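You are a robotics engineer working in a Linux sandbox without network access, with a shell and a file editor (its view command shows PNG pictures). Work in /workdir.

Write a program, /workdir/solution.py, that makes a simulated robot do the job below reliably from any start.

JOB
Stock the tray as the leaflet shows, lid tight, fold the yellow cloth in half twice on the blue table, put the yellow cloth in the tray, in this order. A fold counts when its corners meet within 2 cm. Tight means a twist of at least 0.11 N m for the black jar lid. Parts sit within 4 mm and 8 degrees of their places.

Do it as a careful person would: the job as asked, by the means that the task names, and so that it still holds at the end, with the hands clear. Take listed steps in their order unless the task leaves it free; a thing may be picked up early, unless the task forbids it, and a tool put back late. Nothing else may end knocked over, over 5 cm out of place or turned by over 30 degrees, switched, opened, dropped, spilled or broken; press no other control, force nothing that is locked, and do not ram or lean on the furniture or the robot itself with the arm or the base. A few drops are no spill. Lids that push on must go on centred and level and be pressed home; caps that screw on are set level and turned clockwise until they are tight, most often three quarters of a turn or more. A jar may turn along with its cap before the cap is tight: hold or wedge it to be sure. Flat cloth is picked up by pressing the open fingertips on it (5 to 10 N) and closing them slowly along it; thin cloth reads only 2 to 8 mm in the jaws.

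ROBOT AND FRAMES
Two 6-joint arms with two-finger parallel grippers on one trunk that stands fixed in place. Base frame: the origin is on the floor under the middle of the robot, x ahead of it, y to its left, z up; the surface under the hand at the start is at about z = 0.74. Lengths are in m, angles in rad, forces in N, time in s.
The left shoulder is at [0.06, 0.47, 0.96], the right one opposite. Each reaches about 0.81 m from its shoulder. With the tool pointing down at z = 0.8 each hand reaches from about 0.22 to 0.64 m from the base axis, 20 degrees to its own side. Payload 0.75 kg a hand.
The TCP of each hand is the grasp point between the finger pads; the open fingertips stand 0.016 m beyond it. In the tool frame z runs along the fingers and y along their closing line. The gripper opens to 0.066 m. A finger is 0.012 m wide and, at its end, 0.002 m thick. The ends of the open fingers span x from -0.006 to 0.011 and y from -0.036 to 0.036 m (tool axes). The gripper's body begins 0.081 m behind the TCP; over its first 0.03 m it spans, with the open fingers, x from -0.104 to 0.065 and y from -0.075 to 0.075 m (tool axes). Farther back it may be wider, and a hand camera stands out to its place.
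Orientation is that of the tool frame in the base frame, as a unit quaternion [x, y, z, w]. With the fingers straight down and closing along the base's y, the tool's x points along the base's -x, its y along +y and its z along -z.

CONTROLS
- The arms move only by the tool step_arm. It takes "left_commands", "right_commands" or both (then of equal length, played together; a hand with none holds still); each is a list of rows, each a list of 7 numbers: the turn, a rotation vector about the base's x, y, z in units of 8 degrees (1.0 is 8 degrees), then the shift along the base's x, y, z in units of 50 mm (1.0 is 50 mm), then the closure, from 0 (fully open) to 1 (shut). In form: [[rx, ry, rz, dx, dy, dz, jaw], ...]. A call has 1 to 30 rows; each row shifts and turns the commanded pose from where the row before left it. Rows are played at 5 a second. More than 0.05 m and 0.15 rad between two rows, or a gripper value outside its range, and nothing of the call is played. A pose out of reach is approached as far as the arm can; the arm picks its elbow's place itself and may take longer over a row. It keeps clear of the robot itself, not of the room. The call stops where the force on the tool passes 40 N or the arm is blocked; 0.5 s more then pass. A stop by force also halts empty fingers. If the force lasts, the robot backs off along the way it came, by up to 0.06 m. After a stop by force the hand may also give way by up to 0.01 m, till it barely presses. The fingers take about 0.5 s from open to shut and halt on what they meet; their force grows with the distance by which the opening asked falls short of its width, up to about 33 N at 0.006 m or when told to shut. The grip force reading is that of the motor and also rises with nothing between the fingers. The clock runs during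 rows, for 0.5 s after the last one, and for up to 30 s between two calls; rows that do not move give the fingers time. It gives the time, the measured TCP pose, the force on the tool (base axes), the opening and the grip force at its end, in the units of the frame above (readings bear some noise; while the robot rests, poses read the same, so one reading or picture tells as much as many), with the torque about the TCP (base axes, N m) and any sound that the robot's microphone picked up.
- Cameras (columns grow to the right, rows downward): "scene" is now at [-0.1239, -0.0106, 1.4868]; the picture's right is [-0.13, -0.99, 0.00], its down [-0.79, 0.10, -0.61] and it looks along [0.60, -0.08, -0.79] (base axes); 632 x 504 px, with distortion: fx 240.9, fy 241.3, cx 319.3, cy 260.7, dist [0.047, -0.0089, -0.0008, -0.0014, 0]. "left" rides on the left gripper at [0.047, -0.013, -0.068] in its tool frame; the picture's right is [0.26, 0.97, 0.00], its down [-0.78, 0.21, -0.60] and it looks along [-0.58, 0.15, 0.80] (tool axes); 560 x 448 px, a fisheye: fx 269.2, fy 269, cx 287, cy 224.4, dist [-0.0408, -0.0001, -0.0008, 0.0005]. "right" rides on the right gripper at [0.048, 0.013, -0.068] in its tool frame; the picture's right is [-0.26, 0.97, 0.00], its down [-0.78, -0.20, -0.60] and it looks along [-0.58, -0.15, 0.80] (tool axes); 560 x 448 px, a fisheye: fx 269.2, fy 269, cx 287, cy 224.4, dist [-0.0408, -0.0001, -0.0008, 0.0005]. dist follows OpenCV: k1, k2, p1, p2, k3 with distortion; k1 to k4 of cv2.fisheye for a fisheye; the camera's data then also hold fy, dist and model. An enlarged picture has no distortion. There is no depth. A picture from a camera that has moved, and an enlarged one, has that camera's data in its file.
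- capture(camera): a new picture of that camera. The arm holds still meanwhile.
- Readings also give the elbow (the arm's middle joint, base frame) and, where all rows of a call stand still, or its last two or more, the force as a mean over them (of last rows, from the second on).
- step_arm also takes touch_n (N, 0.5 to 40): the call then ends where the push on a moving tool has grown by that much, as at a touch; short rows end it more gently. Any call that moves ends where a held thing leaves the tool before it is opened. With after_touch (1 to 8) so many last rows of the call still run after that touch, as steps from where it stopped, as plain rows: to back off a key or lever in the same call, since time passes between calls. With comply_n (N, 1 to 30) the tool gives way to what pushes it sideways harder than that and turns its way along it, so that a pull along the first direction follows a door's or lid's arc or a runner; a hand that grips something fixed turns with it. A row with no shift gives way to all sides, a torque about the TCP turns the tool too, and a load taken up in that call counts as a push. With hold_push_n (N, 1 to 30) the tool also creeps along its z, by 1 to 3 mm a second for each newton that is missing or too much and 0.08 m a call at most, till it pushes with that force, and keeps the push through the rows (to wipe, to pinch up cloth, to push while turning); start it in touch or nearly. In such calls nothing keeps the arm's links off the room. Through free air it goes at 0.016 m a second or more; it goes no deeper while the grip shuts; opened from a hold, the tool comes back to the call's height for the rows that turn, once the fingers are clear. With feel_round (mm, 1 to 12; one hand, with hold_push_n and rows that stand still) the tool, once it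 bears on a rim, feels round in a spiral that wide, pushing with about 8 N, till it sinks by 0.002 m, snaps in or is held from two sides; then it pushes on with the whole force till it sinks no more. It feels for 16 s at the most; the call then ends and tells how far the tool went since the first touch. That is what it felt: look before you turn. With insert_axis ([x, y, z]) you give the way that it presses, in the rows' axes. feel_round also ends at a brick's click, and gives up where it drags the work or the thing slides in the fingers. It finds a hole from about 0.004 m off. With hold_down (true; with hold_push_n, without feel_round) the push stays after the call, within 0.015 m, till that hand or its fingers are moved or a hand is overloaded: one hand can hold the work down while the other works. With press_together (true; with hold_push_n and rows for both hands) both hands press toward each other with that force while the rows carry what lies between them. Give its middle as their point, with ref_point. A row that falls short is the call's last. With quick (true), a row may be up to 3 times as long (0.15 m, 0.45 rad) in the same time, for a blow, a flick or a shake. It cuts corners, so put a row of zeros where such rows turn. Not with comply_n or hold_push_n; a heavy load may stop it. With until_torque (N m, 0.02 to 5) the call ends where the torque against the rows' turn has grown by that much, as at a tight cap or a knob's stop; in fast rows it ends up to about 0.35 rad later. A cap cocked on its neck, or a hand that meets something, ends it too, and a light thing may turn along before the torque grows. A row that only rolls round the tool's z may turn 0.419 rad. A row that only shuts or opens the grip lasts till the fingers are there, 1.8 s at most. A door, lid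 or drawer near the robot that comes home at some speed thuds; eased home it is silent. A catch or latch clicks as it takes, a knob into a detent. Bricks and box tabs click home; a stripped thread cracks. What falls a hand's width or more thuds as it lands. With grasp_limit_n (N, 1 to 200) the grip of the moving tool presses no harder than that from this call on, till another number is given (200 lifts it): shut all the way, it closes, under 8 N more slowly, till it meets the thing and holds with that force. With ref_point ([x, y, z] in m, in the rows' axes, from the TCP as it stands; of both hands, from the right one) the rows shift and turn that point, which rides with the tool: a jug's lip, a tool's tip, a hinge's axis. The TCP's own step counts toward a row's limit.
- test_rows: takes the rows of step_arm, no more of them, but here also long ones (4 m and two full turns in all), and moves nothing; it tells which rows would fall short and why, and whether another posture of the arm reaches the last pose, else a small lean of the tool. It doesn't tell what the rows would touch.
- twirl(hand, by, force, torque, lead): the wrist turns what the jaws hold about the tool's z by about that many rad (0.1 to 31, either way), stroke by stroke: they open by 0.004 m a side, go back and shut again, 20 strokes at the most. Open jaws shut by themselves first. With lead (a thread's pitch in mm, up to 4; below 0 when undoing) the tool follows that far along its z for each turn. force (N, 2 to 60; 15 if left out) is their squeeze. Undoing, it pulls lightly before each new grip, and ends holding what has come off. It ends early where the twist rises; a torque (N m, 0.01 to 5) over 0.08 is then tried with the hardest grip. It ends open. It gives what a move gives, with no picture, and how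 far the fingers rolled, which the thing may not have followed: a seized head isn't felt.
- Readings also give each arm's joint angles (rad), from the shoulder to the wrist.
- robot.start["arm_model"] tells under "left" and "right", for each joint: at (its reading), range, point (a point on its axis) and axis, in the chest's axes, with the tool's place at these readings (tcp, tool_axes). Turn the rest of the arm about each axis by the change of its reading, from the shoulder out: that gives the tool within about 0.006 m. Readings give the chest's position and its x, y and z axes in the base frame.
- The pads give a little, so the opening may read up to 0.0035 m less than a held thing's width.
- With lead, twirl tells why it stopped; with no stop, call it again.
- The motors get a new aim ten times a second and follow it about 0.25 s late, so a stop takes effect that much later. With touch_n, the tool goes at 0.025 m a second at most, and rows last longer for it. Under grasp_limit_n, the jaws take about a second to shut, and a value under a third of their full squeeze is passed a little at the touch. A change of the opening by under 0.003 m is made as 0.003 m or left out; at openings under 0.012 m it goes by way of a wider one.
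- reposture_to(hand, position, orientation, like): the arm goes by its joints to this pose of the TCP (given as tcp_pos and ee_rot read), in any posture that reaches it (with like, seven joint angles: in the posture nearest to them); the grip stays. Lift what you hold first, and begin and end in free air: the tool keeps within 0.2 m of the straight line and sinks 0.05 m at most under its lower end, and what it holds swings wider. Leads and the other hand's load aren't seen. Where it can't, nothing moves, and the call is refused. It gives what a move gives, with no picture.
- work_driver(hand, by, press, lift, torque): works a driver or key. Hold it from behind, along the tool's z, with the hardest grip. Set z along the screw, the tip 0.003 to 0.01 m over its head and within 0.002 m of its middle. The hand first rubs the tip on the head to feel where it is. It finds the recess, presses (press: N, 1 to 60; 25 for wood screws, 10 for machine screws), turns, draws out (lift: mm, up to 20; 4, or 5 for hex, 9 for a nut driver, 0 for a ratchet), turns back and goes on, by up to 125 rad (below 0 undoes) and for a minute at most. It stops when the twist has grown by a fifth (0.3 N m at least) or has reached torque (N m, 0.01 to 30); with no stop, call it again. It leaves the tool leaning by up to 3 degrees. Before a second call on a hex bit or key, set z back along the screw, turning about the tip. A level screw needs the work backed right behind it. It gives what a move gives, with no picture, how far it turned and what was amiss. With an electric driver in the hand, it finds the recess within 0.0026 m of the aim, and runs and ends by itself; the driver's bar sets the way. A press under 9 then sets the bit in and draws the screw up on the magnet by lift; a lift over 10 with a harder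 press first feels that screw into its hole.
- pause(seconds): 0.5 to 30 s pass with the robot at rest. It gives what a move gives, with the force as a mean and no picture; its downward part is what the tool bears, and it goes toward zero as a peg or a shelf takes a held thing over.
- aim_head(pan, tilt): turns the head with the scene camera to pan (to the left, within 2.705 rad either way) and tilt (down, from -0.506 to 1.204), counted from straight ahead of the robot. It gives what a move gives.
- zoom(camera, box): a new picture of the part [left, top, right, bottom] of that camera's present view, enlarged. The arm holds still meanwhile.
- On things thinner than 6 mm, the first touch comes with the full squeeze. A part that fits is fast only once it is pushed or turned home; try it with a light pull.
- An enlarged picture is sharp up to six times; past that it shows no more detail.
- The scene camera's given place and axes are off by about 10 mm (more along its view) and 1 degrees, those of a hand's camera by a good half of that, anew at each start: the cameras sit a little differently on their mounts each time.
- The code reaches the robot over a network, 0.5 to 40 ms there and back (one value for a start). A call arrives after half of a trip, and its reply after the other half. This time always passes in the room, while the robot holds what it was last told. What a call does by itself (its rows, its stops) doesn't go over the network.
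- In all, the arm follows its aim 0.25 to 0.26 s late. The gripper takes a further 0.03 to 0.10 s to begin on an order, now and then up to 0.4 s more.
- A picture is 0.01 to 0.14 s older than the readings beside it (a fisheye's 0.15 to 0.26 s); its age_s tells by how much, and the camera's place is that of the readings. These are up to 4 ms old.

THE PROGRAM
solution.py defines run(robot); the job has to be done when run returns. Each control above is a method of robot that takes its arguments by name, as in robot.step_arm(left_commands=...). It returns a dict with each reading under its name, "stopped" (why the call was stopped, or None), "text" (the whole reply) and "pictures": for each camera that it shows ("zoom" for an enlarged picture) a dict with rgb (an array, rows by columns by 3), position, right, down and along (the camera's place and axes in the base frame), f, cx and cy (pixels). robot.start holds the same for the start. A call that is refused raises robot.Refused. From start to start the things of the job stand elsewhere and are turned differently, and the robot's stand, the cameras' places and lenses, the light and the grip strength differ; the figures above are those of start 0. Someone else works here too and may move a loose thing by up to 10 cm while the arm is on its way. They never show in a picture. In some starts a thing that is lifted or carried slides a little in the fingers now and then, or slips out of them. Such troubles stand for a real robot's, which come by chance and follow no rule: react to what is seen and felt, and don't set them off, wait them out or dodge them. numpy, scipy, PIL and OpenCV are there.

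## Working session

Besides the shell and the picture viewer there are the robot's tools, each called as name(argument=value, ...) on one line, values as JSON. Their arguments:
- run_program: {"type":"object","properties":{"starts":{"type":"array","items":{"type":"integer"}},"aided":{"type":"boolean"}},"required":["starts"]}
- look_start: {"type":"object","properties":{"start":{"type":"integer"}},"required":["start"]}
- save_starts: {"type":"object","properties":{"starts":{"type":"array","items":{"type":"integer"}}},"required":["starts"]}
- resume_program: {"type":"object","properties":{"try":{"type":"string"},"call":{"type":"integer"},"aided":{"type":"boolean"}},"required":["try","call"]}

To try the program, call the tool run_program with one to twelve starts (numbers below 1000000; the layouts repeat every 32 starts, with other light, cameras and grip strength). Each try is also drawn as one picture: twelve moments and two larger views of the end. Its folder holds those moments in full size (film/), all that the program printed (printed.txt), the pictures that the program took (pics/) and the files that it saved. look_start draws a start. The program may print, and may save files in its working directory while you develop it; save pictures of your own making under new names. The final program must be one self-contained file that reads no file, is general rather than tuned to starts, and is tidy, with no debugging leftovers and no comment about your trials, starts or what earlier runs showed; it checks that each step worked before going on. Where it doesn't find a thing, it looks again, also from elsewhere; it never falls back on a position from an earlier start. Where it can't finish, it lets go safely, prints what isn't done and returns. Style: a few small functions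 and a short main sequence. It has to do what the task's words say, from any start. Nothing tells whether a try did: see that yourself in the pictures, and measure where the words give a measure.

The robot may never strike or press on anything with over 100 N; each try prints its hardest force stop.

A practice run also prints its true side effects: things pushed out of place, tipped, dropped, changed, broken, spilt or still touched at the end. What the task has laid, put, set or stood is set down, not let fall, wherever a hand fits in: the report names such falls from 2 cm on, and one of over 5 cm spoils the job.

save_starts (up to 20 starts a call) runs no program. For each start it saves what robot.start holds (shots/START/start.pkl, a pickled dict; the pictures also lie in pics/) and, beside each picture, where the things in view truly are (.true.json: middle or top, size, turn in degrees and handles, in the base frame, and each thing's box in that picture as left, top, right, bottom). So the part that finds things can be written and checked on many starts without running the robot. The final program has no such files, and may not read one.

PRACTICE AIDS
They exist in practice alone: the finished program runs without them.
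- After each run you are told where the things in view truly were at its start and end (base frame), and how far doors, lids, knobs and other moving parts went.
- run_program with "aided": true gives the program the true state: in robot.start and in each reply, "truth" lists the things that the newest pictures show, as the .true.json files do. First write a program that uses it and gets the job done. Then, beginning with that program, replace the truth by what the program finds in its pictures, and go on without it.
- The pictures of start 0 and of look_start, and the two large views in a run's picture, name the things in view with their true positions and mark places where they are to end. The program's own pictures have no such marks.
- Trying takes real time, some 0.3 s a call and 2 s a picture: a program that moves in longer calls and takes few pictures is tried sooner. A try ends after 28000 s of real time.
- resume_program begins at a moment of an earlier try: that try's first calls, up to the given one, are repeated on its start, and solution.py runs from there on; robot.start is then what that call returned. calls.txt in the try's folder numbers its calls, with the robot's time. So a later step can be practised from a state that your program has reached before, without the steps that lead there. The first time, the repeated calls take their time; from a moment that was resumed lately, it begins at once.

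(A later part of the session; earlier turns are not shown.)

```bash
cd /workdir; cat src/85_handling.py
```

```text
# ---------------------------------------------------------------- handling the cloth

SPANS = {1: 0.03, 2: 0.049, 4: 0.04}  # by layers: how far apart the fingers are set down for a pinch
PRELOAD = 2
TRAILS = 0.238  # how far behind the hands the far end of a laid cloth lies


class Pick(namedtuple("Pick", "cost spot pose span")):
    """A tool pose from which the fingers, set down a span apart, pinch the cloth at a spot."""

    def moved(self, by):
        return self._replace(pose=shifted(self.pose, by), spot=self.spot._replace(at=self.spot.at + by, rim=self.spot.rim + by))


def fingertips(arm):
    return apply(arm.pose, TIPS)


def level(point, height=0.0):
    return np.r_[point[:2], TABLE + height]


def holding(*arms):
    return all(arm.closure == 1 and arm.width > 0.0008 for arm in arms)


def heading_of(arm, turn=0.0):
    """The hand's heading after turning it by some degrees, as far as its wrist can roll all over the table."""
    ahead = bearing(arm.pose[:3, 3] - arm.shoulder)
    heading = ahead + wrapped(bearing(np.cross(arm.pose[:3, 1], UP)) - ahead) + turn
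    return np.clip(heading, -130 - 35 * arm.sign, 130 - 35 * arm.sign)


def reaching(arm, grip):
    """Tool pose for this pose of the fingertips, tilted outward as far as the reach needs."""
    axis = unit(np.cross(grip[:3, 3] - arm.shoulder, UP))
    poses = [nudged(grip, np.r_[0, 0, 0, np.radians(tilt) * axis]) @ frame(-TIPS) for tilt in range(0, 75, 3)]
    return next((pose for pose in poses if arm.stretch(pose) < REACH - 0.018), poses[-1])


def carry(grips, way, speed=0.2):
    """Take the cloth through the poses of the way, in which `grips` gives each hand's fingertips."""
    def misses(pose):
        return max(length(fingertips(arm) - (pose @ grip)[:3, 3]) for arm, grip in grips.items())

    for _ in range(3):  # near the end of its reach, an arm's own friction can stop a move
        stopped = together({arm: [reaching(arm, pose @ grip) for pose in way] for arm, grip in grips.items()}, speed)
        if not holding(*grips) or not stopped and misses(way[-1]) < 0.015:
            break
        way = way[np.argmin([misses(pose) for pose in way]):]
    if not holding(*grips) or misses(way[-1]) > 0.025:
        raise Trouble("the cloth could not be carried")


def draw_along(arm, points, turn=0.0, speed=0.2):
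    carry({arm: tool((0, 0, 0), heading_of(arm, turn))}, [frame(point) for point in points], speed)


def pinching(bench, arm, spot, heading, lean, things):
    """A way to close the fingers over the rim at a spot, with the outer one on the table."""
    span, rise = SPANS[spot.layers], THICK * (spot.layers - 0.4)
    centre = frame(level(spot.at + (0.008 - span / 2) * spot.out, rise / 2), rise / span * np.cross(UP, spot.out))
    toe = TIPS + (np.clip(lean / 800, -0.006, 0.007), 0, 0)  # a leaning finger stands on its corner
    pose = centre @ tool((0, 0, 0), heading, lean) @ frame(-toe)
    roll = abs(wrapped(heading - bearing(spot.at - arm.shoulder))) / 90
    cost = effort(arm, pose, span, things) if bench.on_table(spot.at + 0.008 * spot.out) else np.inf
    return Pick(cost + abs(lean) / 12 + roll ** 2 + max(arm.stretch(pose) - 0.57, 0) * 100, spot, pose, span)


def best_pinching(bench, arm, spots, headings=None, leans=(0, 10, 20, -10, -20, 28, 36)):
    things, best = bench.obstacles(), Pick(np.inf, None, None, None)
    for lean in leans:
        for spot in spots if abs(lean) / 12 < best.cost else ():
            picks = [pinching(bench, arm, spot, heading, lean, things) for heading in headings or bearing(spot.out) + np.array([90, -90])]
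            best = min(best, *picks, key=lambda pick: pick.cost)
    return best


def bearing_down(*arms, sliding=None):
    """Options of a move that presses straight down: the soft arms are aimed aslant, but not along a way of sliding."""
    aslant = sum(unit(arm.give(-UP)) for arm in arms)
    return {"hold_push_n": 6, "insert_axis": unit(aslant if sliding is None else aslant - sliding * (sliding @ aslant)).tolist()}


def sweep(arm, spot):
    """Bear down on the open fingertips and close them, while the inner one keeps its place and the outer one the table."""
    arm.play(arm.rest(5), **bearing_down(arm))
    start, span, arm.drive[1] = arm.pose, arm.width, 1
    inward, rise = np.array([0, -np.sign(start[:3, 1] @ spot.out), 0]) / 2, THICK * (spot.layers - 0.4)
    pivot = frame(apply(start, TIPS + span * inward) + arm.give(-PRELOAD * spot.out))
    widths = np.linspace(span, 0, 10)
    rolls = [rise * (1 / max(width, 0.018) - 1 / max(span, 0.018)) * np.cross(UP, spot.out) for width in widths]
    poses = [pivot @ frame(turn=roll) @ frame(turn=turn_of(start)) @ frame(-TIPS - width * inward) for width, roll in zip(widths, rolls)]
    rows, arm.closure = arm.rows(poses + poses[-1:], [1] * 11), 1.0
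    rows = [row[:6] + [closure_for(width)] for row, width in zip(rows, [span, *widths])]
    stopped = arm.play(rows + arm.rest(2), **bearing_down(arm, sliding=spot.out))
    trace("sweep", arm.side, arm.width, "moved", np.round(1000 * (fingertips(arm) - apply(start, TIPS)), 1), "of", round(500 * span), arm.force, (stopped or "")[:40])  #DEV
    if arm.width > 0.012:
        arm.closure = closure_for(arm.width)


def pinch(bench, arm, pick, most=OPEN):
    """Pinch the cloth up where the hand's camera finds the spot; gives whether the hand holds it."""
    for attempt in range(3 * (pick.cost < np.inf)):
        arm.closure = closure_for(pick.span)
        bench.travel(arm, arm.within_reach(pick.pose @ frame((0, 0, -0.09))))
        radius = length(pick.spot.rim - pick.spot.at).max() + 0.06
        shift, miss = Outline(bench, arm.look(), pick.spot.at, radius, pick.spot.layers).shift_of(pick.spot)
        trace("spot", arm.side, pick.spot.at, np.round(shift * 1000), round(miss * 1000, 1))  #DEV
        if miss > 0.0045:
            break
        pick = pick.moved(shift)
        arm.move(raised(pick.pose, 0.03))
        arm.lower(shifted(pick.pose, unit(arm.give(UP)) * (0.004 + 0.001 * pick.spot.layers)))
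        for _ in range(2):
            if arm.closure < 1:
                sweep(arm, pick.spot)
        trace("off", np.round(1000 * (fingertips(arm) - apply(pick.pose, TIPS) + pick.span / 2 * pick.spot.out), 1))  #DEV
        arm.rise(0.008)
        arm.look(); trace("pinch", arm.side, pick.spot.at, round(bearing(pick.spot.out)), np.round(pick.pose[:3, 2], 2), "width", arm.width, attempt, "tips", fingertips(arm), "truth", cloth_truth(arm))  #DEV
        if holding(arm) and (arm.width < most or attempt):
            return True
        pick = pick.moved(-0.006 * (not holding(arm)) * pick.spot.out)
        release(arm, width=pick.span)
    return False


def pinch_all(bench, picks):
    return all(pinch(bench, arm, pick) for arm, pick in picks.items())


def release(*arms, width=0.04, back=0.045):
    for arm in arms:
        arm.closure = closure_for(width)
    poses = {arm: raised(arm.pose, width / 2 * abs(arm.pose[2, 1])) for arm in arms}  # a tilted hand's lower finger sinks
    together({arm: [pose] * 4 + [arm.within_reach(raised(pose @ frame(-back * UP), up)) for up in (0, 0.07)]
              for arm, pose in poses.items()}, 0.12)


def put_down(bench):
    """Whatever the hands still hold of the cloth, lay it on the free table."""
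    for arm in bench.arms[::-1]:
        if holding(arm) and not (arm is bench.right and holding(bench.left)):
            way = [level(fingertips(arm), 0.4), bench.spot(0.12, 0.15, 0.4), bench.spot(0.25, 0.22 + 0.1 * arm.sign, 0.04)]
            together({arm: [reaching(arm, tool(point, heading_of(arm))) for point in way]})
        release(arm)
        bench.park(arm)


def aside(bench, y, least):
    """How far from the tray to work so as to be at this y between the arms, but at least so far."""
    return max(y - bench.spot(0, 0)[1], least)


def between(bench):
    """The level pose between the two pinches whose y axis points from the right one to the left one."""
    left, right = map(fingertips, bench.arms)
    return frame((left + right) / 2, np.radians(bearing(left - right) - 90) * UP)


def lay(bench, grips, y, drop, end, tilt=0):
    """Let the cloth hang by this drop before the table, and draw it over the near edge till the hands are at `end`."""
    path = (0.07, drop + 0.05, 0), (-0.03, drop + 0.03, 0), (-0.03, drop - 0.05, 0), (0.1, drop - 0.09, tilt / 3), (end, 0.11, tilt)
    start, way = between(bench), [bench.desk @ frame((x, apply(inv(bench.desk), bench.spot(0, y))[1], z), (0, -np.radians(a), 0)) for x, z, a in path]
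    start[2, 3] = max(start[2, 3] + 0.1, TABLE + 0.14)
    carry(grips, [nudged(start, part * gap(start, way[0])) for part in np.linspace(0, 1, 5)] + way[1:2])
    carry(grips, way[2:], 0.12)


def lay_out(bench, margin, drop):
    """Lay the cloth out from whatever the hands hold; the right one keeps this margin from the tray."""
    yaw, span = bearing(bench.desk[:3, 0]), min(length(fingertips(bench.left) - fingertips(bench.right)), 0.34)
    turn, apart = wrapped(yaw - bearing(between(bench)[:3, 0])), np.clip((0.27 - span) * 5, 0, 0.5)
    trace("apart", round(span, 3), round(turn))  #DEV
    grips = {arm: frame((0, arm.sign * span / 2, 0), (-arm.sign * apart, 0, 0)) @ tool((0, 0, 0), heading_of(arm, turn) - yaw)
             for arm in bench.arms}
    lay(bench, grips, margin + span / 2, drop, drop - 0.025)


def set_down(bench):
    """Draw the cloth out to its end, lower it as far as there is room for the hands, and open the right one."""
    things, paths = bench.obstacles(), {}
    for arm in bench.arms:
        poses = [reaching(arm, tool(level(fingertips(arm) + (0.12 - z) * 0.7 * bench.desk[:3, 0], z), heading_of(arm)))
                 for z in np.arange(0.02, 0.1, 0.01)]
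        paths[arm] = [next((pose for pose in poses if clearance(pose, 0.05, things) > 0.008), arm.pose)]
    together(paths, 0.12)
    release(bench.right)


# ---------------------------------------------------------------- spreading the cloth

# two tips and the picks to take them: none for a left hand that keeps its hold, only the left one's to fetch the right tip
Chord = namedtuple("Chord", "cost picks left right")


def shake_out(bench, anchor):
    """Lift the cloth by a tip with the left hand, let it hang, and draw it out on the table, keeping hold.

    What lies farthest from where it was held before (the anchor) is likely to be a corner. Gives the tip's doubt."""
    arm, way, outline = bench.left, unit(bench.spot(0.3, 0.4) - bench.spot(0, 0)), see_cloth(bench)
    tips, choices = list(outline.tips()), []
    fars = [0.2 if anchor is None else length(tip.at - anchor) for tip in tips]
    for tip, far in zip(tips, fars):
        pick = best_pinching(bench, arm, outline.spots(tip))
        doubt = min(tip.doubt, 1) if far > max(0.25, max(fars) - 0.02) else tip.doubt + 1
        choices.append((pick.cost / 4 + doubt + 5 * (far < 0.12), doubt, pick))
    for _, doubt, pick in sorted(choices, key=lambda c: c[0])[:4]:
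        if pinch(bench, arm, pick):
            start = bench.spot(0.03, aside(bench, -0.135, 0.02))
            draw_along(arm, [level(fingertips(arm), 0.04), level((pick.spot.at + outline.centre) / 2, 0.25)])
            path = [(0.12, 0.48), (0, 0.48), (0.03, 0.44), (0.13, 0.39), (0.29, 0.23), (0.445, 0.04), (0.465, 0.02)]
            turn = wrapped(2 * (bearing(way) - bearing(pick.spot.out))) / 2
            draw_along(arm, [level(start + far * way, z) for far, z in path], turn, 0.17)
            return doubt
    raise Trouble("the cloth could not be picked up")


def hands_apart(one, other):
    return all(hand_distance(apply(inv(a) @ b, BODY), OPEN).min() > 0.02 for a, b in ((one, other), (other, one)))


def chords(bench, outline, anchor, known):
    """Pairs of places by which the cloth may hang open. What is `known` of a tip counts more than its looks."""
    left, right = bench.arms
    tips = [tip._replace(doubt=min([tip.doubt, 3] + [k.doubt for k in known if length(k.at - tip.at) < 0.06]))
            for tip in outline.tips()]
    lefts = [({left: best_pinching(bench, left, outline.spots(tip))}, tip) for tip in tips] + [({}, anchor)] * bool(anchor)
    for fetching, tip in lefts[:len(tips)]:
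        pick = best_pinching(bench, right, outline.spots(tip))
        for picks, other in lefts:
            far, doubts = length(other.at - tip.at), tip.doubt + min(other.doubt, 3)
            if far > 0.35 and other is anchor and outline.share < 0.7:  # opposite corners would fold it in two
                side = best_pinching(bench, right, outline.beside(tip, 0.09))
                yield Chord(side.cost / 4 + doubts + 2, {right: side}, other, tip._replace(doubt=3))
            if 0.18 < far < 0.35:
                cost = sum(p.cost / 4 + 1.5 for p in picks.values()) + np.clip(3 * (1 - outline.share), 0.3, 1.5) * doubts
                cost += abs(far - 0.305) / 0.04 + outline.bulge(tip.at, other.at) / 0.01 + 4 * (far < 0.29 and outline.share > 0.6)
                if not known:
                    yield Chord(cost + fetching[left].cost / 4 + 8, fetching, other, tip)
                if cost + pick.cost < np.inf and (other.at - tip.at) @ bench.desk[:3, 1] > -0.05:
                    if hands_apart(pick.pose, picks[left].pose if picks else left.pose):
                        yield Chord(cost + pick.cost / 4, {**picks, right: pick}, other, tip)


def fetch(bench, chord):
    """Draw the tip in the left hand to where the right one can take it; gives the places of the chord's tips then."""
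    arm, goal = bench.left, bench.spot(0.06, aside(bench, -0.1, 0.07))
    away = chord.left.at - goal
    turn = wrapped(2 * (bearing(away) - bearing(chord.picks[arm].spot.out))) / 2
    draw_along(arm, [level(fingertips(arm), 0.04), level(goal + 0.03 * unit(away), 0.04), level(goal, 0.015)], turn, 0.15)
    release(arm)
    return [chord.right._replace(at=goal), chord.left._replace(at=goal + unit(away) * min(length(away), 0.3))]


def free_edge(bench, outline):
    """The picks at the two ends of the cloth's near edge, if that lies flat, whole and within reach."""
    end = outline.end(-bench.desk[:3, 0], 0.06)
    trace("step", round(outline.share, 2), "end", round(end.width, 3), round(end.flaw, 3), round(bearing(end.pose[:3, 0])))  #DEV
    if outline.share > 0.6 and abs(end.width - SIDE) < 0.028 and end.flaw < 0.02:
        picks = {arm: best_pinching(bench, arm, [outline.on_end(end, arm.sign, INSET)], [bearing(end.pose[:3, 0]) + 90 * arm.sign])
                 for arm in bench.arms}
        return picks if all(pick.cost < np.inf for pick in picks.values()) else None


def spread(bench):
    """Open the cloth out until one of its edges lies free towards the robot, and pinch that at both ends."""
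    left, doubt, lays, known = bench.left, 3, 0, []
    for _ in range(30):
        bench.park(*[arm for arm in bench.arms if not holding(arm)])
        outline, anchor = see_cloth(bench), Tip(level(fingertips(left)), None, doubt) if holding(left) else None
        snap(bench, "spread", outline)  #DEV
        edge = free_edge(bench, outline) if lays < 8 else None
        good = [chord for chord in chords(bench, outline, anchor, known) if chord.cost < 16] if not edge and lays < 6 else []
        chord, known = min(good, key=lambda chord: chord.cost, default=None), []
        trace("chord", *((round(chord.cost, 1), {a.side: p.spot.at.round(2)[:2] for a, p in chord.picks.items()}, round(chord.left.doubt, 1), round(chord.right.doubt, 1)) if chord else ()))  #DEV
        picks = chord.picks if chord else edge
        if anchor and (not picks or left in picks):
            release(left)
        if not picks:
            bench.park()
            doubt, lays = shake_out(bench, anchor and anchor.at), 0
        elif not pinch_all(bench, picks):
            release(*picks)
            lays += 1.5
        elif edge:
            return
        elif bench.right not in picks:
            known, lays = fetch(bench, chord), lays + 0.5
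        else:
            margin, drop = (0.07, 0.29) if chord.right.doubt < 2 or outline.share > 0.7 else (0.1, 0.26)
            lay_out(bench, aside(bench, -0.11, margin), drop)
            set_down(bench)
            doubt, lays = chord.left.doubt + 0.5, lays + 1
    raise Trouble("the cloth could not be spread out")


# ---------------------------------------------------------------- folding the cloth

def tilted(degrees):
    """Fingers that point along the cloth, away from the robot, take the kink out of the end that they hold."""
    return frame(turn=(0, -np.radians(degrees), 0))


def trailing_end(bench, layers):
    """The end of the laid cloth that trails behind the hands, and how much nearer to the left one it is than usual."""
    near = level(apply(between(bench), (-0.19, 0, 0)))
    outline = Outline(bench, bench.look(near, 0.1 + 0.1 / layers), near, 0.25, layers)
    end = outline.end(-between(bench)[:3, 0])
    short = TRAILS + apply(inv(end.pose), fingertips(bench.left))[0]
    snap(bench, "lay", outline)  #DEV
    trace("trailing", layers, round(end.width, 3), round(end.flaw, 3), round(bearing(end.pose[:3, 0])), np.round([short], 3), end.pose[:3, 3].round(4), end.corners[1].round(4))  #DEV
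    if abs(end.width - SIDE / layers) > 0.02 or end.flaw > 0.022 or short > 0.045:
        raise Trouble("the cloth did not lie flat")
    return end, short


def fold(bench, grips, layers, goal):
    """Bring the held end back and down to the goal, and let go; gives the cloth's outline."""
    trace("aim", layers, goal[:3, 3].round(4), round(bearing(goal[:3, 0])))  #DEV
    carry(grips, [goal @ frame((x, 0, z)) for x, z in ((0.14, 0.115), (0.05, 0.065), (0.015, 0.018 + 0.004 * layers))], 0.1)
    carry(grips, [goal @ frame((0, 0, 0.004 + 0.004 * layers))], 0.05)
    snap(bench, "held")  #DEV
    release(*grips, width=SPANS[layers], back=0.02)
    bench.park()
    return see_cloth(bench, 2 * layers)


def first_fold(bench):
    """Lay the cloth out by one edge and bring that back onto the one that trails."""
    spread(bench)
    span = min(length(fingertips(bench.left) - fingertips(bench.right)) + 0.004, SIDE - 2 * INSET)
    grips = {arm: tool((0, arm.sign * span / 2, 0), -90 * arm.sign) for arm in bench.arms}
    lay(bench, grips, aside(bench, 0.06, 0.2), 0.3, max(TRUNK[0] + 0.16 - bench.desk[0, 3], 0.025) + TRAILS, 45)
    goal = trailing_end(bench, 1)[0].pose @ frame((-0.014, 0, 0), np.pi * UP)
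    outline = fold(bench, {arm: tilted(45) @ grip for arm, grip in grips.items()}, 1, goal)
    snap(bench, "fold1", outline)  #DEV
    return outline


def bear_on(bench, grips, width):
    """Press on the cloth with the fingertips at these poses, so far apart."""
    for arm, grip in grips.items():
        arm.closure, pose = closure_for(width), reaching(arm, grip)
        bench.travel(arm, arm.within_reach(raised(pose, 0.035)))
        arm.lower(raised(pose, 0.006))
    play_both({arm: arm.rest(5) for arm in grips}, **bearing_down(*grips))
    for arm in grips:
        arm.drive[1] = 1
        trace("bear", arm.side, fingertips(arm), np.round(1000 * (fingertips(arm) - grips[arm][:3, 3]), 1), arm.force)  #DEV


def lift(*arms):
    together({arm: [arm.within_reach(raised(arm.pose, 0.05))] for arm in arms}, 0.12)


def turn_strip(bench, outline):
    """Slide the strip round under two fingertips, till its right end faces the robot."""
    start = outline.end(-bench.desk[:3, 0], 0.1).pose @ frame((-SIDE / 4, 0, 0), np.pi * UP)
    goal = frame(bench.spot(0.185, aside(bench, 0.085, 0.2), start[2, 3] - TABLE), turn_of(bench.desk) - np.pi / 2 * UP)
    grips = {arm: tool((0, 0.12 * arm.sign, 0), 130 - 40 * arm.sign) for arm in bench.arms}
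    bear_on(bench, {arm: start @ grip for arm, grip in grips.items()}, 0)
    way = [nudged(start, gap(start, goal) * np.repeat([min(1.4 * part, 1), part], 3)) for part in np.linspace(0, 1, 7)[1:]]
    spots = {arm: shifted(grip, apply(inv(start), fingertips(arm)) - grip[:3, 3]) for arm, grip in grips.items()}
    together({arm: [reaching(arm, pose @ grip) for pose in way] for arm, grip in spots.items()}, 0.11, **bearing_down(*grips, sliding=np.eye(3)[0]))
    lift(*grips)
    bench.park()
    outline = see_cloth(bench, 2)
    snap(bench, "turned", outline)  #DEV
    return outline


def take_strip(bench, outline):
    """Pinch the strip's near end with the hands leaning apart; gives their grips."""
    (left, right), insets, end = bench.arms, (0.026, 0.013), outline.end(-bench.desk[:3, 0], 0.25)
    ahead = bearing(end.pose[:3, 0]) + 180
    trace("strip", round(outline.share, 3), round(end.width, 3), round(end.flaw, 3), round(bearing(end.pose[:3, 0])), end.pose[:3, 3].round(4))  #DEV
    for arm, inset, leans in zip(bench.arms, insets, ((0, -6), (-8, -14, -20, -26))):
        if not pinch(bench, arm, best_pinching(bench, arm, [outline.on_end(end, arm.sign, inset)], [ahead + 90 * arm.sign], leans), 0.0055):
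            raise Trouble("the cloth could not be picked up")
        if arm is left:
            left.move(tool(fingertips(left), ahead + 90, -26) @ frame(-TIPS), speed=0.15)
    snap(bench, "gathered")  #DEV
    span = min((fingertips(right) - fingertips(left)) @ end.pose[:3, 1] + 0.004, SIDE / 2 - sum(insets))
    return {arm: tool((0, arm.sign * span / 2, 0), 90 * arm.sign, -18) for arm in bench.arms}


def second_fold(bench, grips):
    """Lay the strip out by the held end and bring that back, so that its corners meet those that trail."""
    lay(bench, grips, aside(bench, -0.01, 0.125), 0.285, max(TRUNK[0] + 0.095 - bench.desk[0, 3], 0.025) + TRAILS)
    short = trailing_end(bench, 2)[1]
    carry(grips, [between(bench) @ frame((0.012, 0, 0)) @ tilted(36)], 0.1)
    end = trailing_end(bench, 2)[0]
    goal = frame(level(end.corners[1], 2 * THICK), turn_of(end.pose)) @ frame((-0.01 - short, 0.031, 0), np.pi * UP)
    outline = fold(bench, {arm: tilted(12) @ grip for arm, grip in grips.items()}, 2, goal @ frame(-grips[bench.left][:3, 3]))
    snap(bench, "fold2", outline)  #DEV
    return outline


def stow(bench, outline):
    """Draw the folded cloth by its last crease round and over the tray's wall, so that its layers stay flat."""
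    arm, end = bench.right, outline.end(bench.desk[:3, 0])
    spot = outline.on_end(end, 1, end.width / 2)
    if not pinch(bench, arm, best_pinching(bench, arm, [spot], [bearing(spot.out) + 90], (12, 20, 28, 36, 44))):
        raise Trouble("the folded cloth could not be picked up")
    snap(bench, "stow1")  #DEV
    well, height = bench.tray.pose @ frame((*Tray.WELL, 0)), 0.055
    (x, y, _), yaw = apply(inv(well), spot.at - SIDE / 4 * spot.out), np.radians(wrapped(bearing(spot.out) - bearing(well[:3, 0])))
    way = [frame((x + 0.05 * np.sin(a), y - 0.05 + 0.05 * np.cos(a), height), (yaw * (1 - a / 1.57) - a) * UP) for a in np.linspace(0, 1.57, 6)]
    way += [frame((0, y, z), -1.57 * UP) for y, z in ((0.03, height), (-0.005, 0.02))]
    for part in (way[:2], way[2:]):
        carry({arm: tool((SIDE / 4 - 0.032, 0, 0), 90, 12)}, [well @ pose for pose in part], 0.08)
    release(arm, width=0.05)
    bench.park()
    snap(bench, "end")  #DEV
```

```bash
cd /workdir; cat exp/h1.py; cat src/90_main.py
```

```text
VARIANT={'limit':470}
HEM=0.017
def free_edge(bench, outline):
    end = outline.end(-bench.desk[:3, 0], 0.06)
    trace("step", round(outline.share, 2), "end", round(end.width, 3), round(end.flaw, 3), round(bearing(end.pose[:3, 0])))
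    if outline.share > 0.6 and abs(end.width - SIDE) < 0.028 and end.flaw < 0.02:
        picks = {arm: best_pinching(bench, arm, [outline.on_end(end, arm.sign, HEM)], [bearing(end.pose[:3, 0]) + 90 * arm.sign]) for arm in bench.arms}
        return picks if all(pick.cost < np.inf for pick in picks.values()) else None
def edge_grips(bench):
    span = min(length(fingertips(bench.left) - fingertips(bench.right)) + 0.004, SIDE - 2 * HEM)
    return {arm: tool((0, arm.sign * span / 2, 0), -90 * arm.sign) for arm in bench.arms}
def flip1(bench):
    grips=edge_grips(bench)
    lay(bench, grips, aside(bench, 0.06, 0.2), 0.3, max(TRUNK[0] + 0.16 - bench.desk[0, 3], 0.025) + TRAILS, 45)
    goal = trailing_end(bench, 1)[0].pose @ frame((-0.011, 0, 0), np.pi * UP)
    outline = fold(bench, {arm: tilted(45) @ grip for arm, grip in grips.items()}, 1, goal)
    snap(bench, "fold1", outline)
    return outline
def lay_flat(bench):
    grips=edge_grips(bench)
    lay(bench, grips, aside(bench, 0.06, 0.2), 0.3, 0.265)
    set_down(bench); release(bench.left); bench.park()
    return see_cloth(bench)
def state(bench,name):
    trace('state',name,np.round(truth('yellow cloth')['own_corners'],4).tolist(),[(a.side,fingertips(a).round(4).tolist(),a.width,round(57.3*a.pose[2,1],2)) for a in bench.arms])
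def middles(bench,outline,sides):
    near,far=(outline.end(way*bench.desk[:3,0],0.12) for way in (-1,1))
    corners={s:np.array([apply(near.pose,(0,-s*near.width/2,0)),apply(far.pose,(0,s*far.width/2,0))]) for s in (1,-1)}
    along=unit(sum(corners[s][1]-corners[s][0] for s in sides)); centre=np.mean([corners[s].mean(0) for s in sides],0)
    trace('ends',outline.layers,[corners[s].round(4).tolist() for s in (1,-1)],round(near.flaw,3),round(far.flaw,3))
    if max(near.flaw,far.flaw)>0.035 or min(length(c[1]-c[0]) for c in corners.values())<0.27: raise Trouble('not flat')
    return {s:c.mean(0)-along*((c.mean(0)-centre)@along) for s,c in corners.items()},along
def hang_fold(bench,outline,layers):
    outline=Outline(bench,bench.look(outline.centre,0.21 if layers==1 else 0.19),outline.centre,0.3,layers); state(bench,'flat%d'%layers); draw('snap',outline.view.rgb)
    mids,along=middles(bench,outline,(1,-1) if layers==1 else (1,)); across=np.cross(UP,along)
    span=0.03+0.005*layers; things=bench.obstacles(); poses={}; leans={}
    for arm,inset in zip(bench.arms,(0.022,0.016) if layers==2 else (0.02,0.02)):
        at=level(mids[arm.sign]-arm.sign*inset*across,THICK*layers)
        for lean in (-8,-18,-26,-34)[layers-1:]:
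            pose=nudged(tool(at,bearing(along)+90*arm.sign,lean),np.r_[0,0,0,0.008*across])@frame(-TIPS-(np.clip(lean/800,-0.006,0.007),0,0))
            if effort(arm,pose,span,things)<np.inf and arm.stretch(pose)<REACH-0.012: break
        else: raise Trouble('no reach '+arm.side)
        poses[arm],leans[arm]=pose,lean; trace('ridge',arm.side,at.round(4).tolist(),lean,round(bearing(along),1))
    for arm,pose in poses.items():
        arm.closure=closure_for(span); bench.travel(arm,arm.within_reach(raised(pose,0.1))); arm.look(); trace('hover',arm.side)
    for arm,pose in poses.items():
        arm.move(raised(pose,0.03)); arm.lower(raised(pose,0.002))
    options=dict(bearing_down(*poses),hold_push_n=8)
    play_both({arm:arm.rest(5) for arm in poses},**options)
    for arm in poses: arm.drive[1]=1; arm.closure=1.0; trace('bear',arm.side,np.round(gap(poses[arm],arm.pose)*([1e3]*3+[57]*3),1),arm.force)
    bench.look(outline.centre,0.21); state(bench,'down')
    rows=[[0.0]*6+[closure_for(w)] for w in np.linspace(span,0,10)]+[[0.0]*6+[1.0]]*3
    for _ in range(2):
        stopped=play_both({arm:rows for arm in poses},**options); trace('closed',[(a.width,a.force) for a in poses],stopped)
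        if max(a.width for a in poses)<0.012: break
        rows=rows[-6:]
    bench.look(outline.centre,0.21); state(bench,'closed')
    play_both({a:a.rows([shifted(a.pose,0.012*unit(a.give(UP)))],[2]) for a in poses})
    together({arm:[raised(pose,0.05)] for arm,pose in poses.items()},0.1)
    for arm in poses: arm.look(); trace('risen',arm.side)
    draw('snap',bench.look(outline.centre,0.21).rgb); state(bench,'risen')
    if not holding(*poses): raise Trouble('no ridge')
    apart=(fingertips(bench.left)-fingertips(bench.right))@across
    grips={arm:tool((0,arm.sign*apart/2,0),90*arm.sign,leans[arm]) for arm in poses}
    y=apply(inv(bench.desk),bench.spot(0,aside(bench,0.06,0.2) if layers==1 else aside(bench,0.0,0.125)))[1]
    at=lambda *path:[bench.desk@frame((x,y,z)) for x,z in path]
    for again in range(layers):
        carry(grips,[frame(level(between(bench)[:3,3],0.17),turn_of(between(bench)))]+at((0.07,0.2),(-0.03,0.19)),0.15)
        draw('snap',bench.look(apply(bench.desk,(0,y,0.1)),0.2).rgb); state(bench,'hang')
        carry(grips,at((-0.03,0.075),(0.04,0.06),(0.15,0.055)),0.12)
        bench.look(apply(bench.desk,(0.06,y,0)),0.17); state(bench,'drawn')
    carry(grips,at((0.172,0.04),(0.185,0.018+0.003*layers)),0.1)
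    draw('snap',bench.look(apply(bench.desk,(0.1,y,0)),0.17).rgb); state(bench,'low')
    release(*grips,width=0.035,back=0.03); bench.park()
    outline=see_cloth(bench,2*layers); snap(bench,'fold%d'%layers,outline)
    return outline
def turn_strip(bench, outline):
    start = outline.end(-bench.desk[:3, 0], 0.1).pose @ frame((-SIDE / 4, 0, 0), np.pi * UP)
    goal = frame(bench.spot(0.185, aside(bench, 0.0, 0.125), start[2, 3] - TABLE), turn_of(bench.desk) - np.pi / 2 * UP)
    grips = {bench.left: tool((-0.04, 0.11, 0), 90), bench.right: tool((0, -0.12, 0), 170)}
    bear_on(bench, {arm: start @ grip for arm, grip in grips.items()}, 0)
    way = [nudged(start, gap(start, goal) * [min(1.4 * part, 1), part ** 2, 1, 1, 1, part]) for part in np.linspace(0, 1, 7)[1:]]
    spots = {arm: shifted(grip, apply(inv(start), fingertips(arm)) - grip[:3, 3]) for arm, grip in grips.items()}
    together({arm: [reaching(arm, pose @ grip) for pose in way] for arm, grip in spots.items()}, 0.11, **bearing_down(*grips, sliding=np.eye(3)[0]))
    lift(*grips)
    bench.park()
    outline = see_cloth(bench, 2)
    snap(bench, "turned", outline)
    return outline
def stow(bench, outline):
    arm, end = bench.right, outline.end(bench.desk[:3, 0])
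    spot = outline.on_end(end, 1, end.width / 2)
    if not pinch(bench, arm, best_pinching(bench, arm, [spot], [bearing(spot.out) + 90], (12, 20, 28, 36, 44))):
        raise Trouble("the folded cloth could not be picked up")
    snap(bench, "stow1")
    well, height = bench.tray.pose @ frame((*Tray.WELL, 0)), 0.09 if VARIANT['high'] else 0.055
    (x, y, _), yaw = apply(inv(well), spot.at - SIDE / 4 * spot.out), np.radians(wrapped(bearing(spot.out) - bearing(well[:3, 0])))
    way = [frame((x + 0.05 * np.sin(a), y - 0.05 + 0.05 * np.cos(a), 0.04 + (height-0.04)*min(a/1.2+0.3,1)), (yaw * (1 - a / 1.57) - a) * UP) for a in np.linspace(0, 1.57, 6)]
    way += [frame((0, y, z), -1.57 * UP) for y, z in ((0.045 if VARIANT['high'] else 0.03, height), (-0.005, 0.02))]
    for part in (way[:2], way[2:]):
        carry({arm: tool((SIDE / 4 - 0.032, 0, 0), 90, 12)}, [well @ pose for pose in part], 0.08)
    release(arm, width=0.05)
    bench.park()
    snap(bench, "end")
def run(robot):
    k=int(abs(robot.start['right_tcp_pos'][0])*1e4+abs(robot.start['left_tcp_pos'][1])*1e4+abs(robot.start['left_ft_force'][0])*10)
    VARIANT.update(hang1=k%2,high=k//2%3>0)
    robot=Rec(robot); b=Bench(robot); set_up(b); clear_table(b); b.park(); checkpoint(b,'cloth'); trace('variant',VARIANT)
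    for attempt in range(3):
        try:
            spread(b); checkpoint(b,'edge')
            strip=hang_fold(b,lay_flat(b),1) if VARIANT['hang1'] else flip1(b)
            strip=turn_strip(b,strip); checkpoint(b,'turned')
            packet=hang_fold(b,strip,2); checkpoint(b,'fold2')
            return stow(b,packet)
        except Trouble as e:
            print(e); trace('trouble',e); snap(b,'trouble'); put_down(b)
        except robot.Refused as e: print(e); trace('refused',e); return
# ---------------------------------------------------------------- the job

def set_up(bench):
    bench.park()
    bench.find_tray()
    bench.calibrate()
    bench.map_table()


def fold_and_stow(bench):
    """Fold the cloth twice and put it in the tray; whatever goes wrong, spread it out and begin again."""
    bench.heap = bench.heap[:0]
    for attempts_left in reversed(range(6)):
        try:
            checkpoint(bench, "cloth")  #DEV
            strip = turn_strip(bench, first_fold(bench))
            checkpoint(bench, "turned")  #DEV
            packet = second_fold(bench, take_strip(bench, strip))
            checkpoint(bench, "fold2")  #DEV
            return stow(bench, packet)
        except Trouble as trouble:
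            trace("trouble", trouble); snap(bench, "trouble")  #DEV
            if not attempts_left:
                raise trouble
            put_down(bench)


def run(robot):
    robot = Rec(robot)  #DEV
    bench = Bench(robot)
    jar, lid, *others = bench.parts
    steps = [("find the tray", set_up), ("stock the jar", stock, jar), ("set its lid on", stock, lid), ("tighten the lid", tighten, lid),
             *[("stock the " + part.name, stock, part) for part in others], ("fold the cloth and put it in the tray", fold_and_stow)]
    while steps:
        _, step, *things = steps[0]
        try:
            step(bench, *things)
        except (Trouble, robot.Refused) as trouble:
            print(f"Stopped: {trouble}. Not done: " + "; ".join(name for name, *_ in steps))
            return put_down(bench)
        trace("done", steps[0][0]); report() if "stick" in steps[0][0] else 0; checkpoint(bench, "step")  #DEV
        steps.pop(0)
    print("The job is done.")
```

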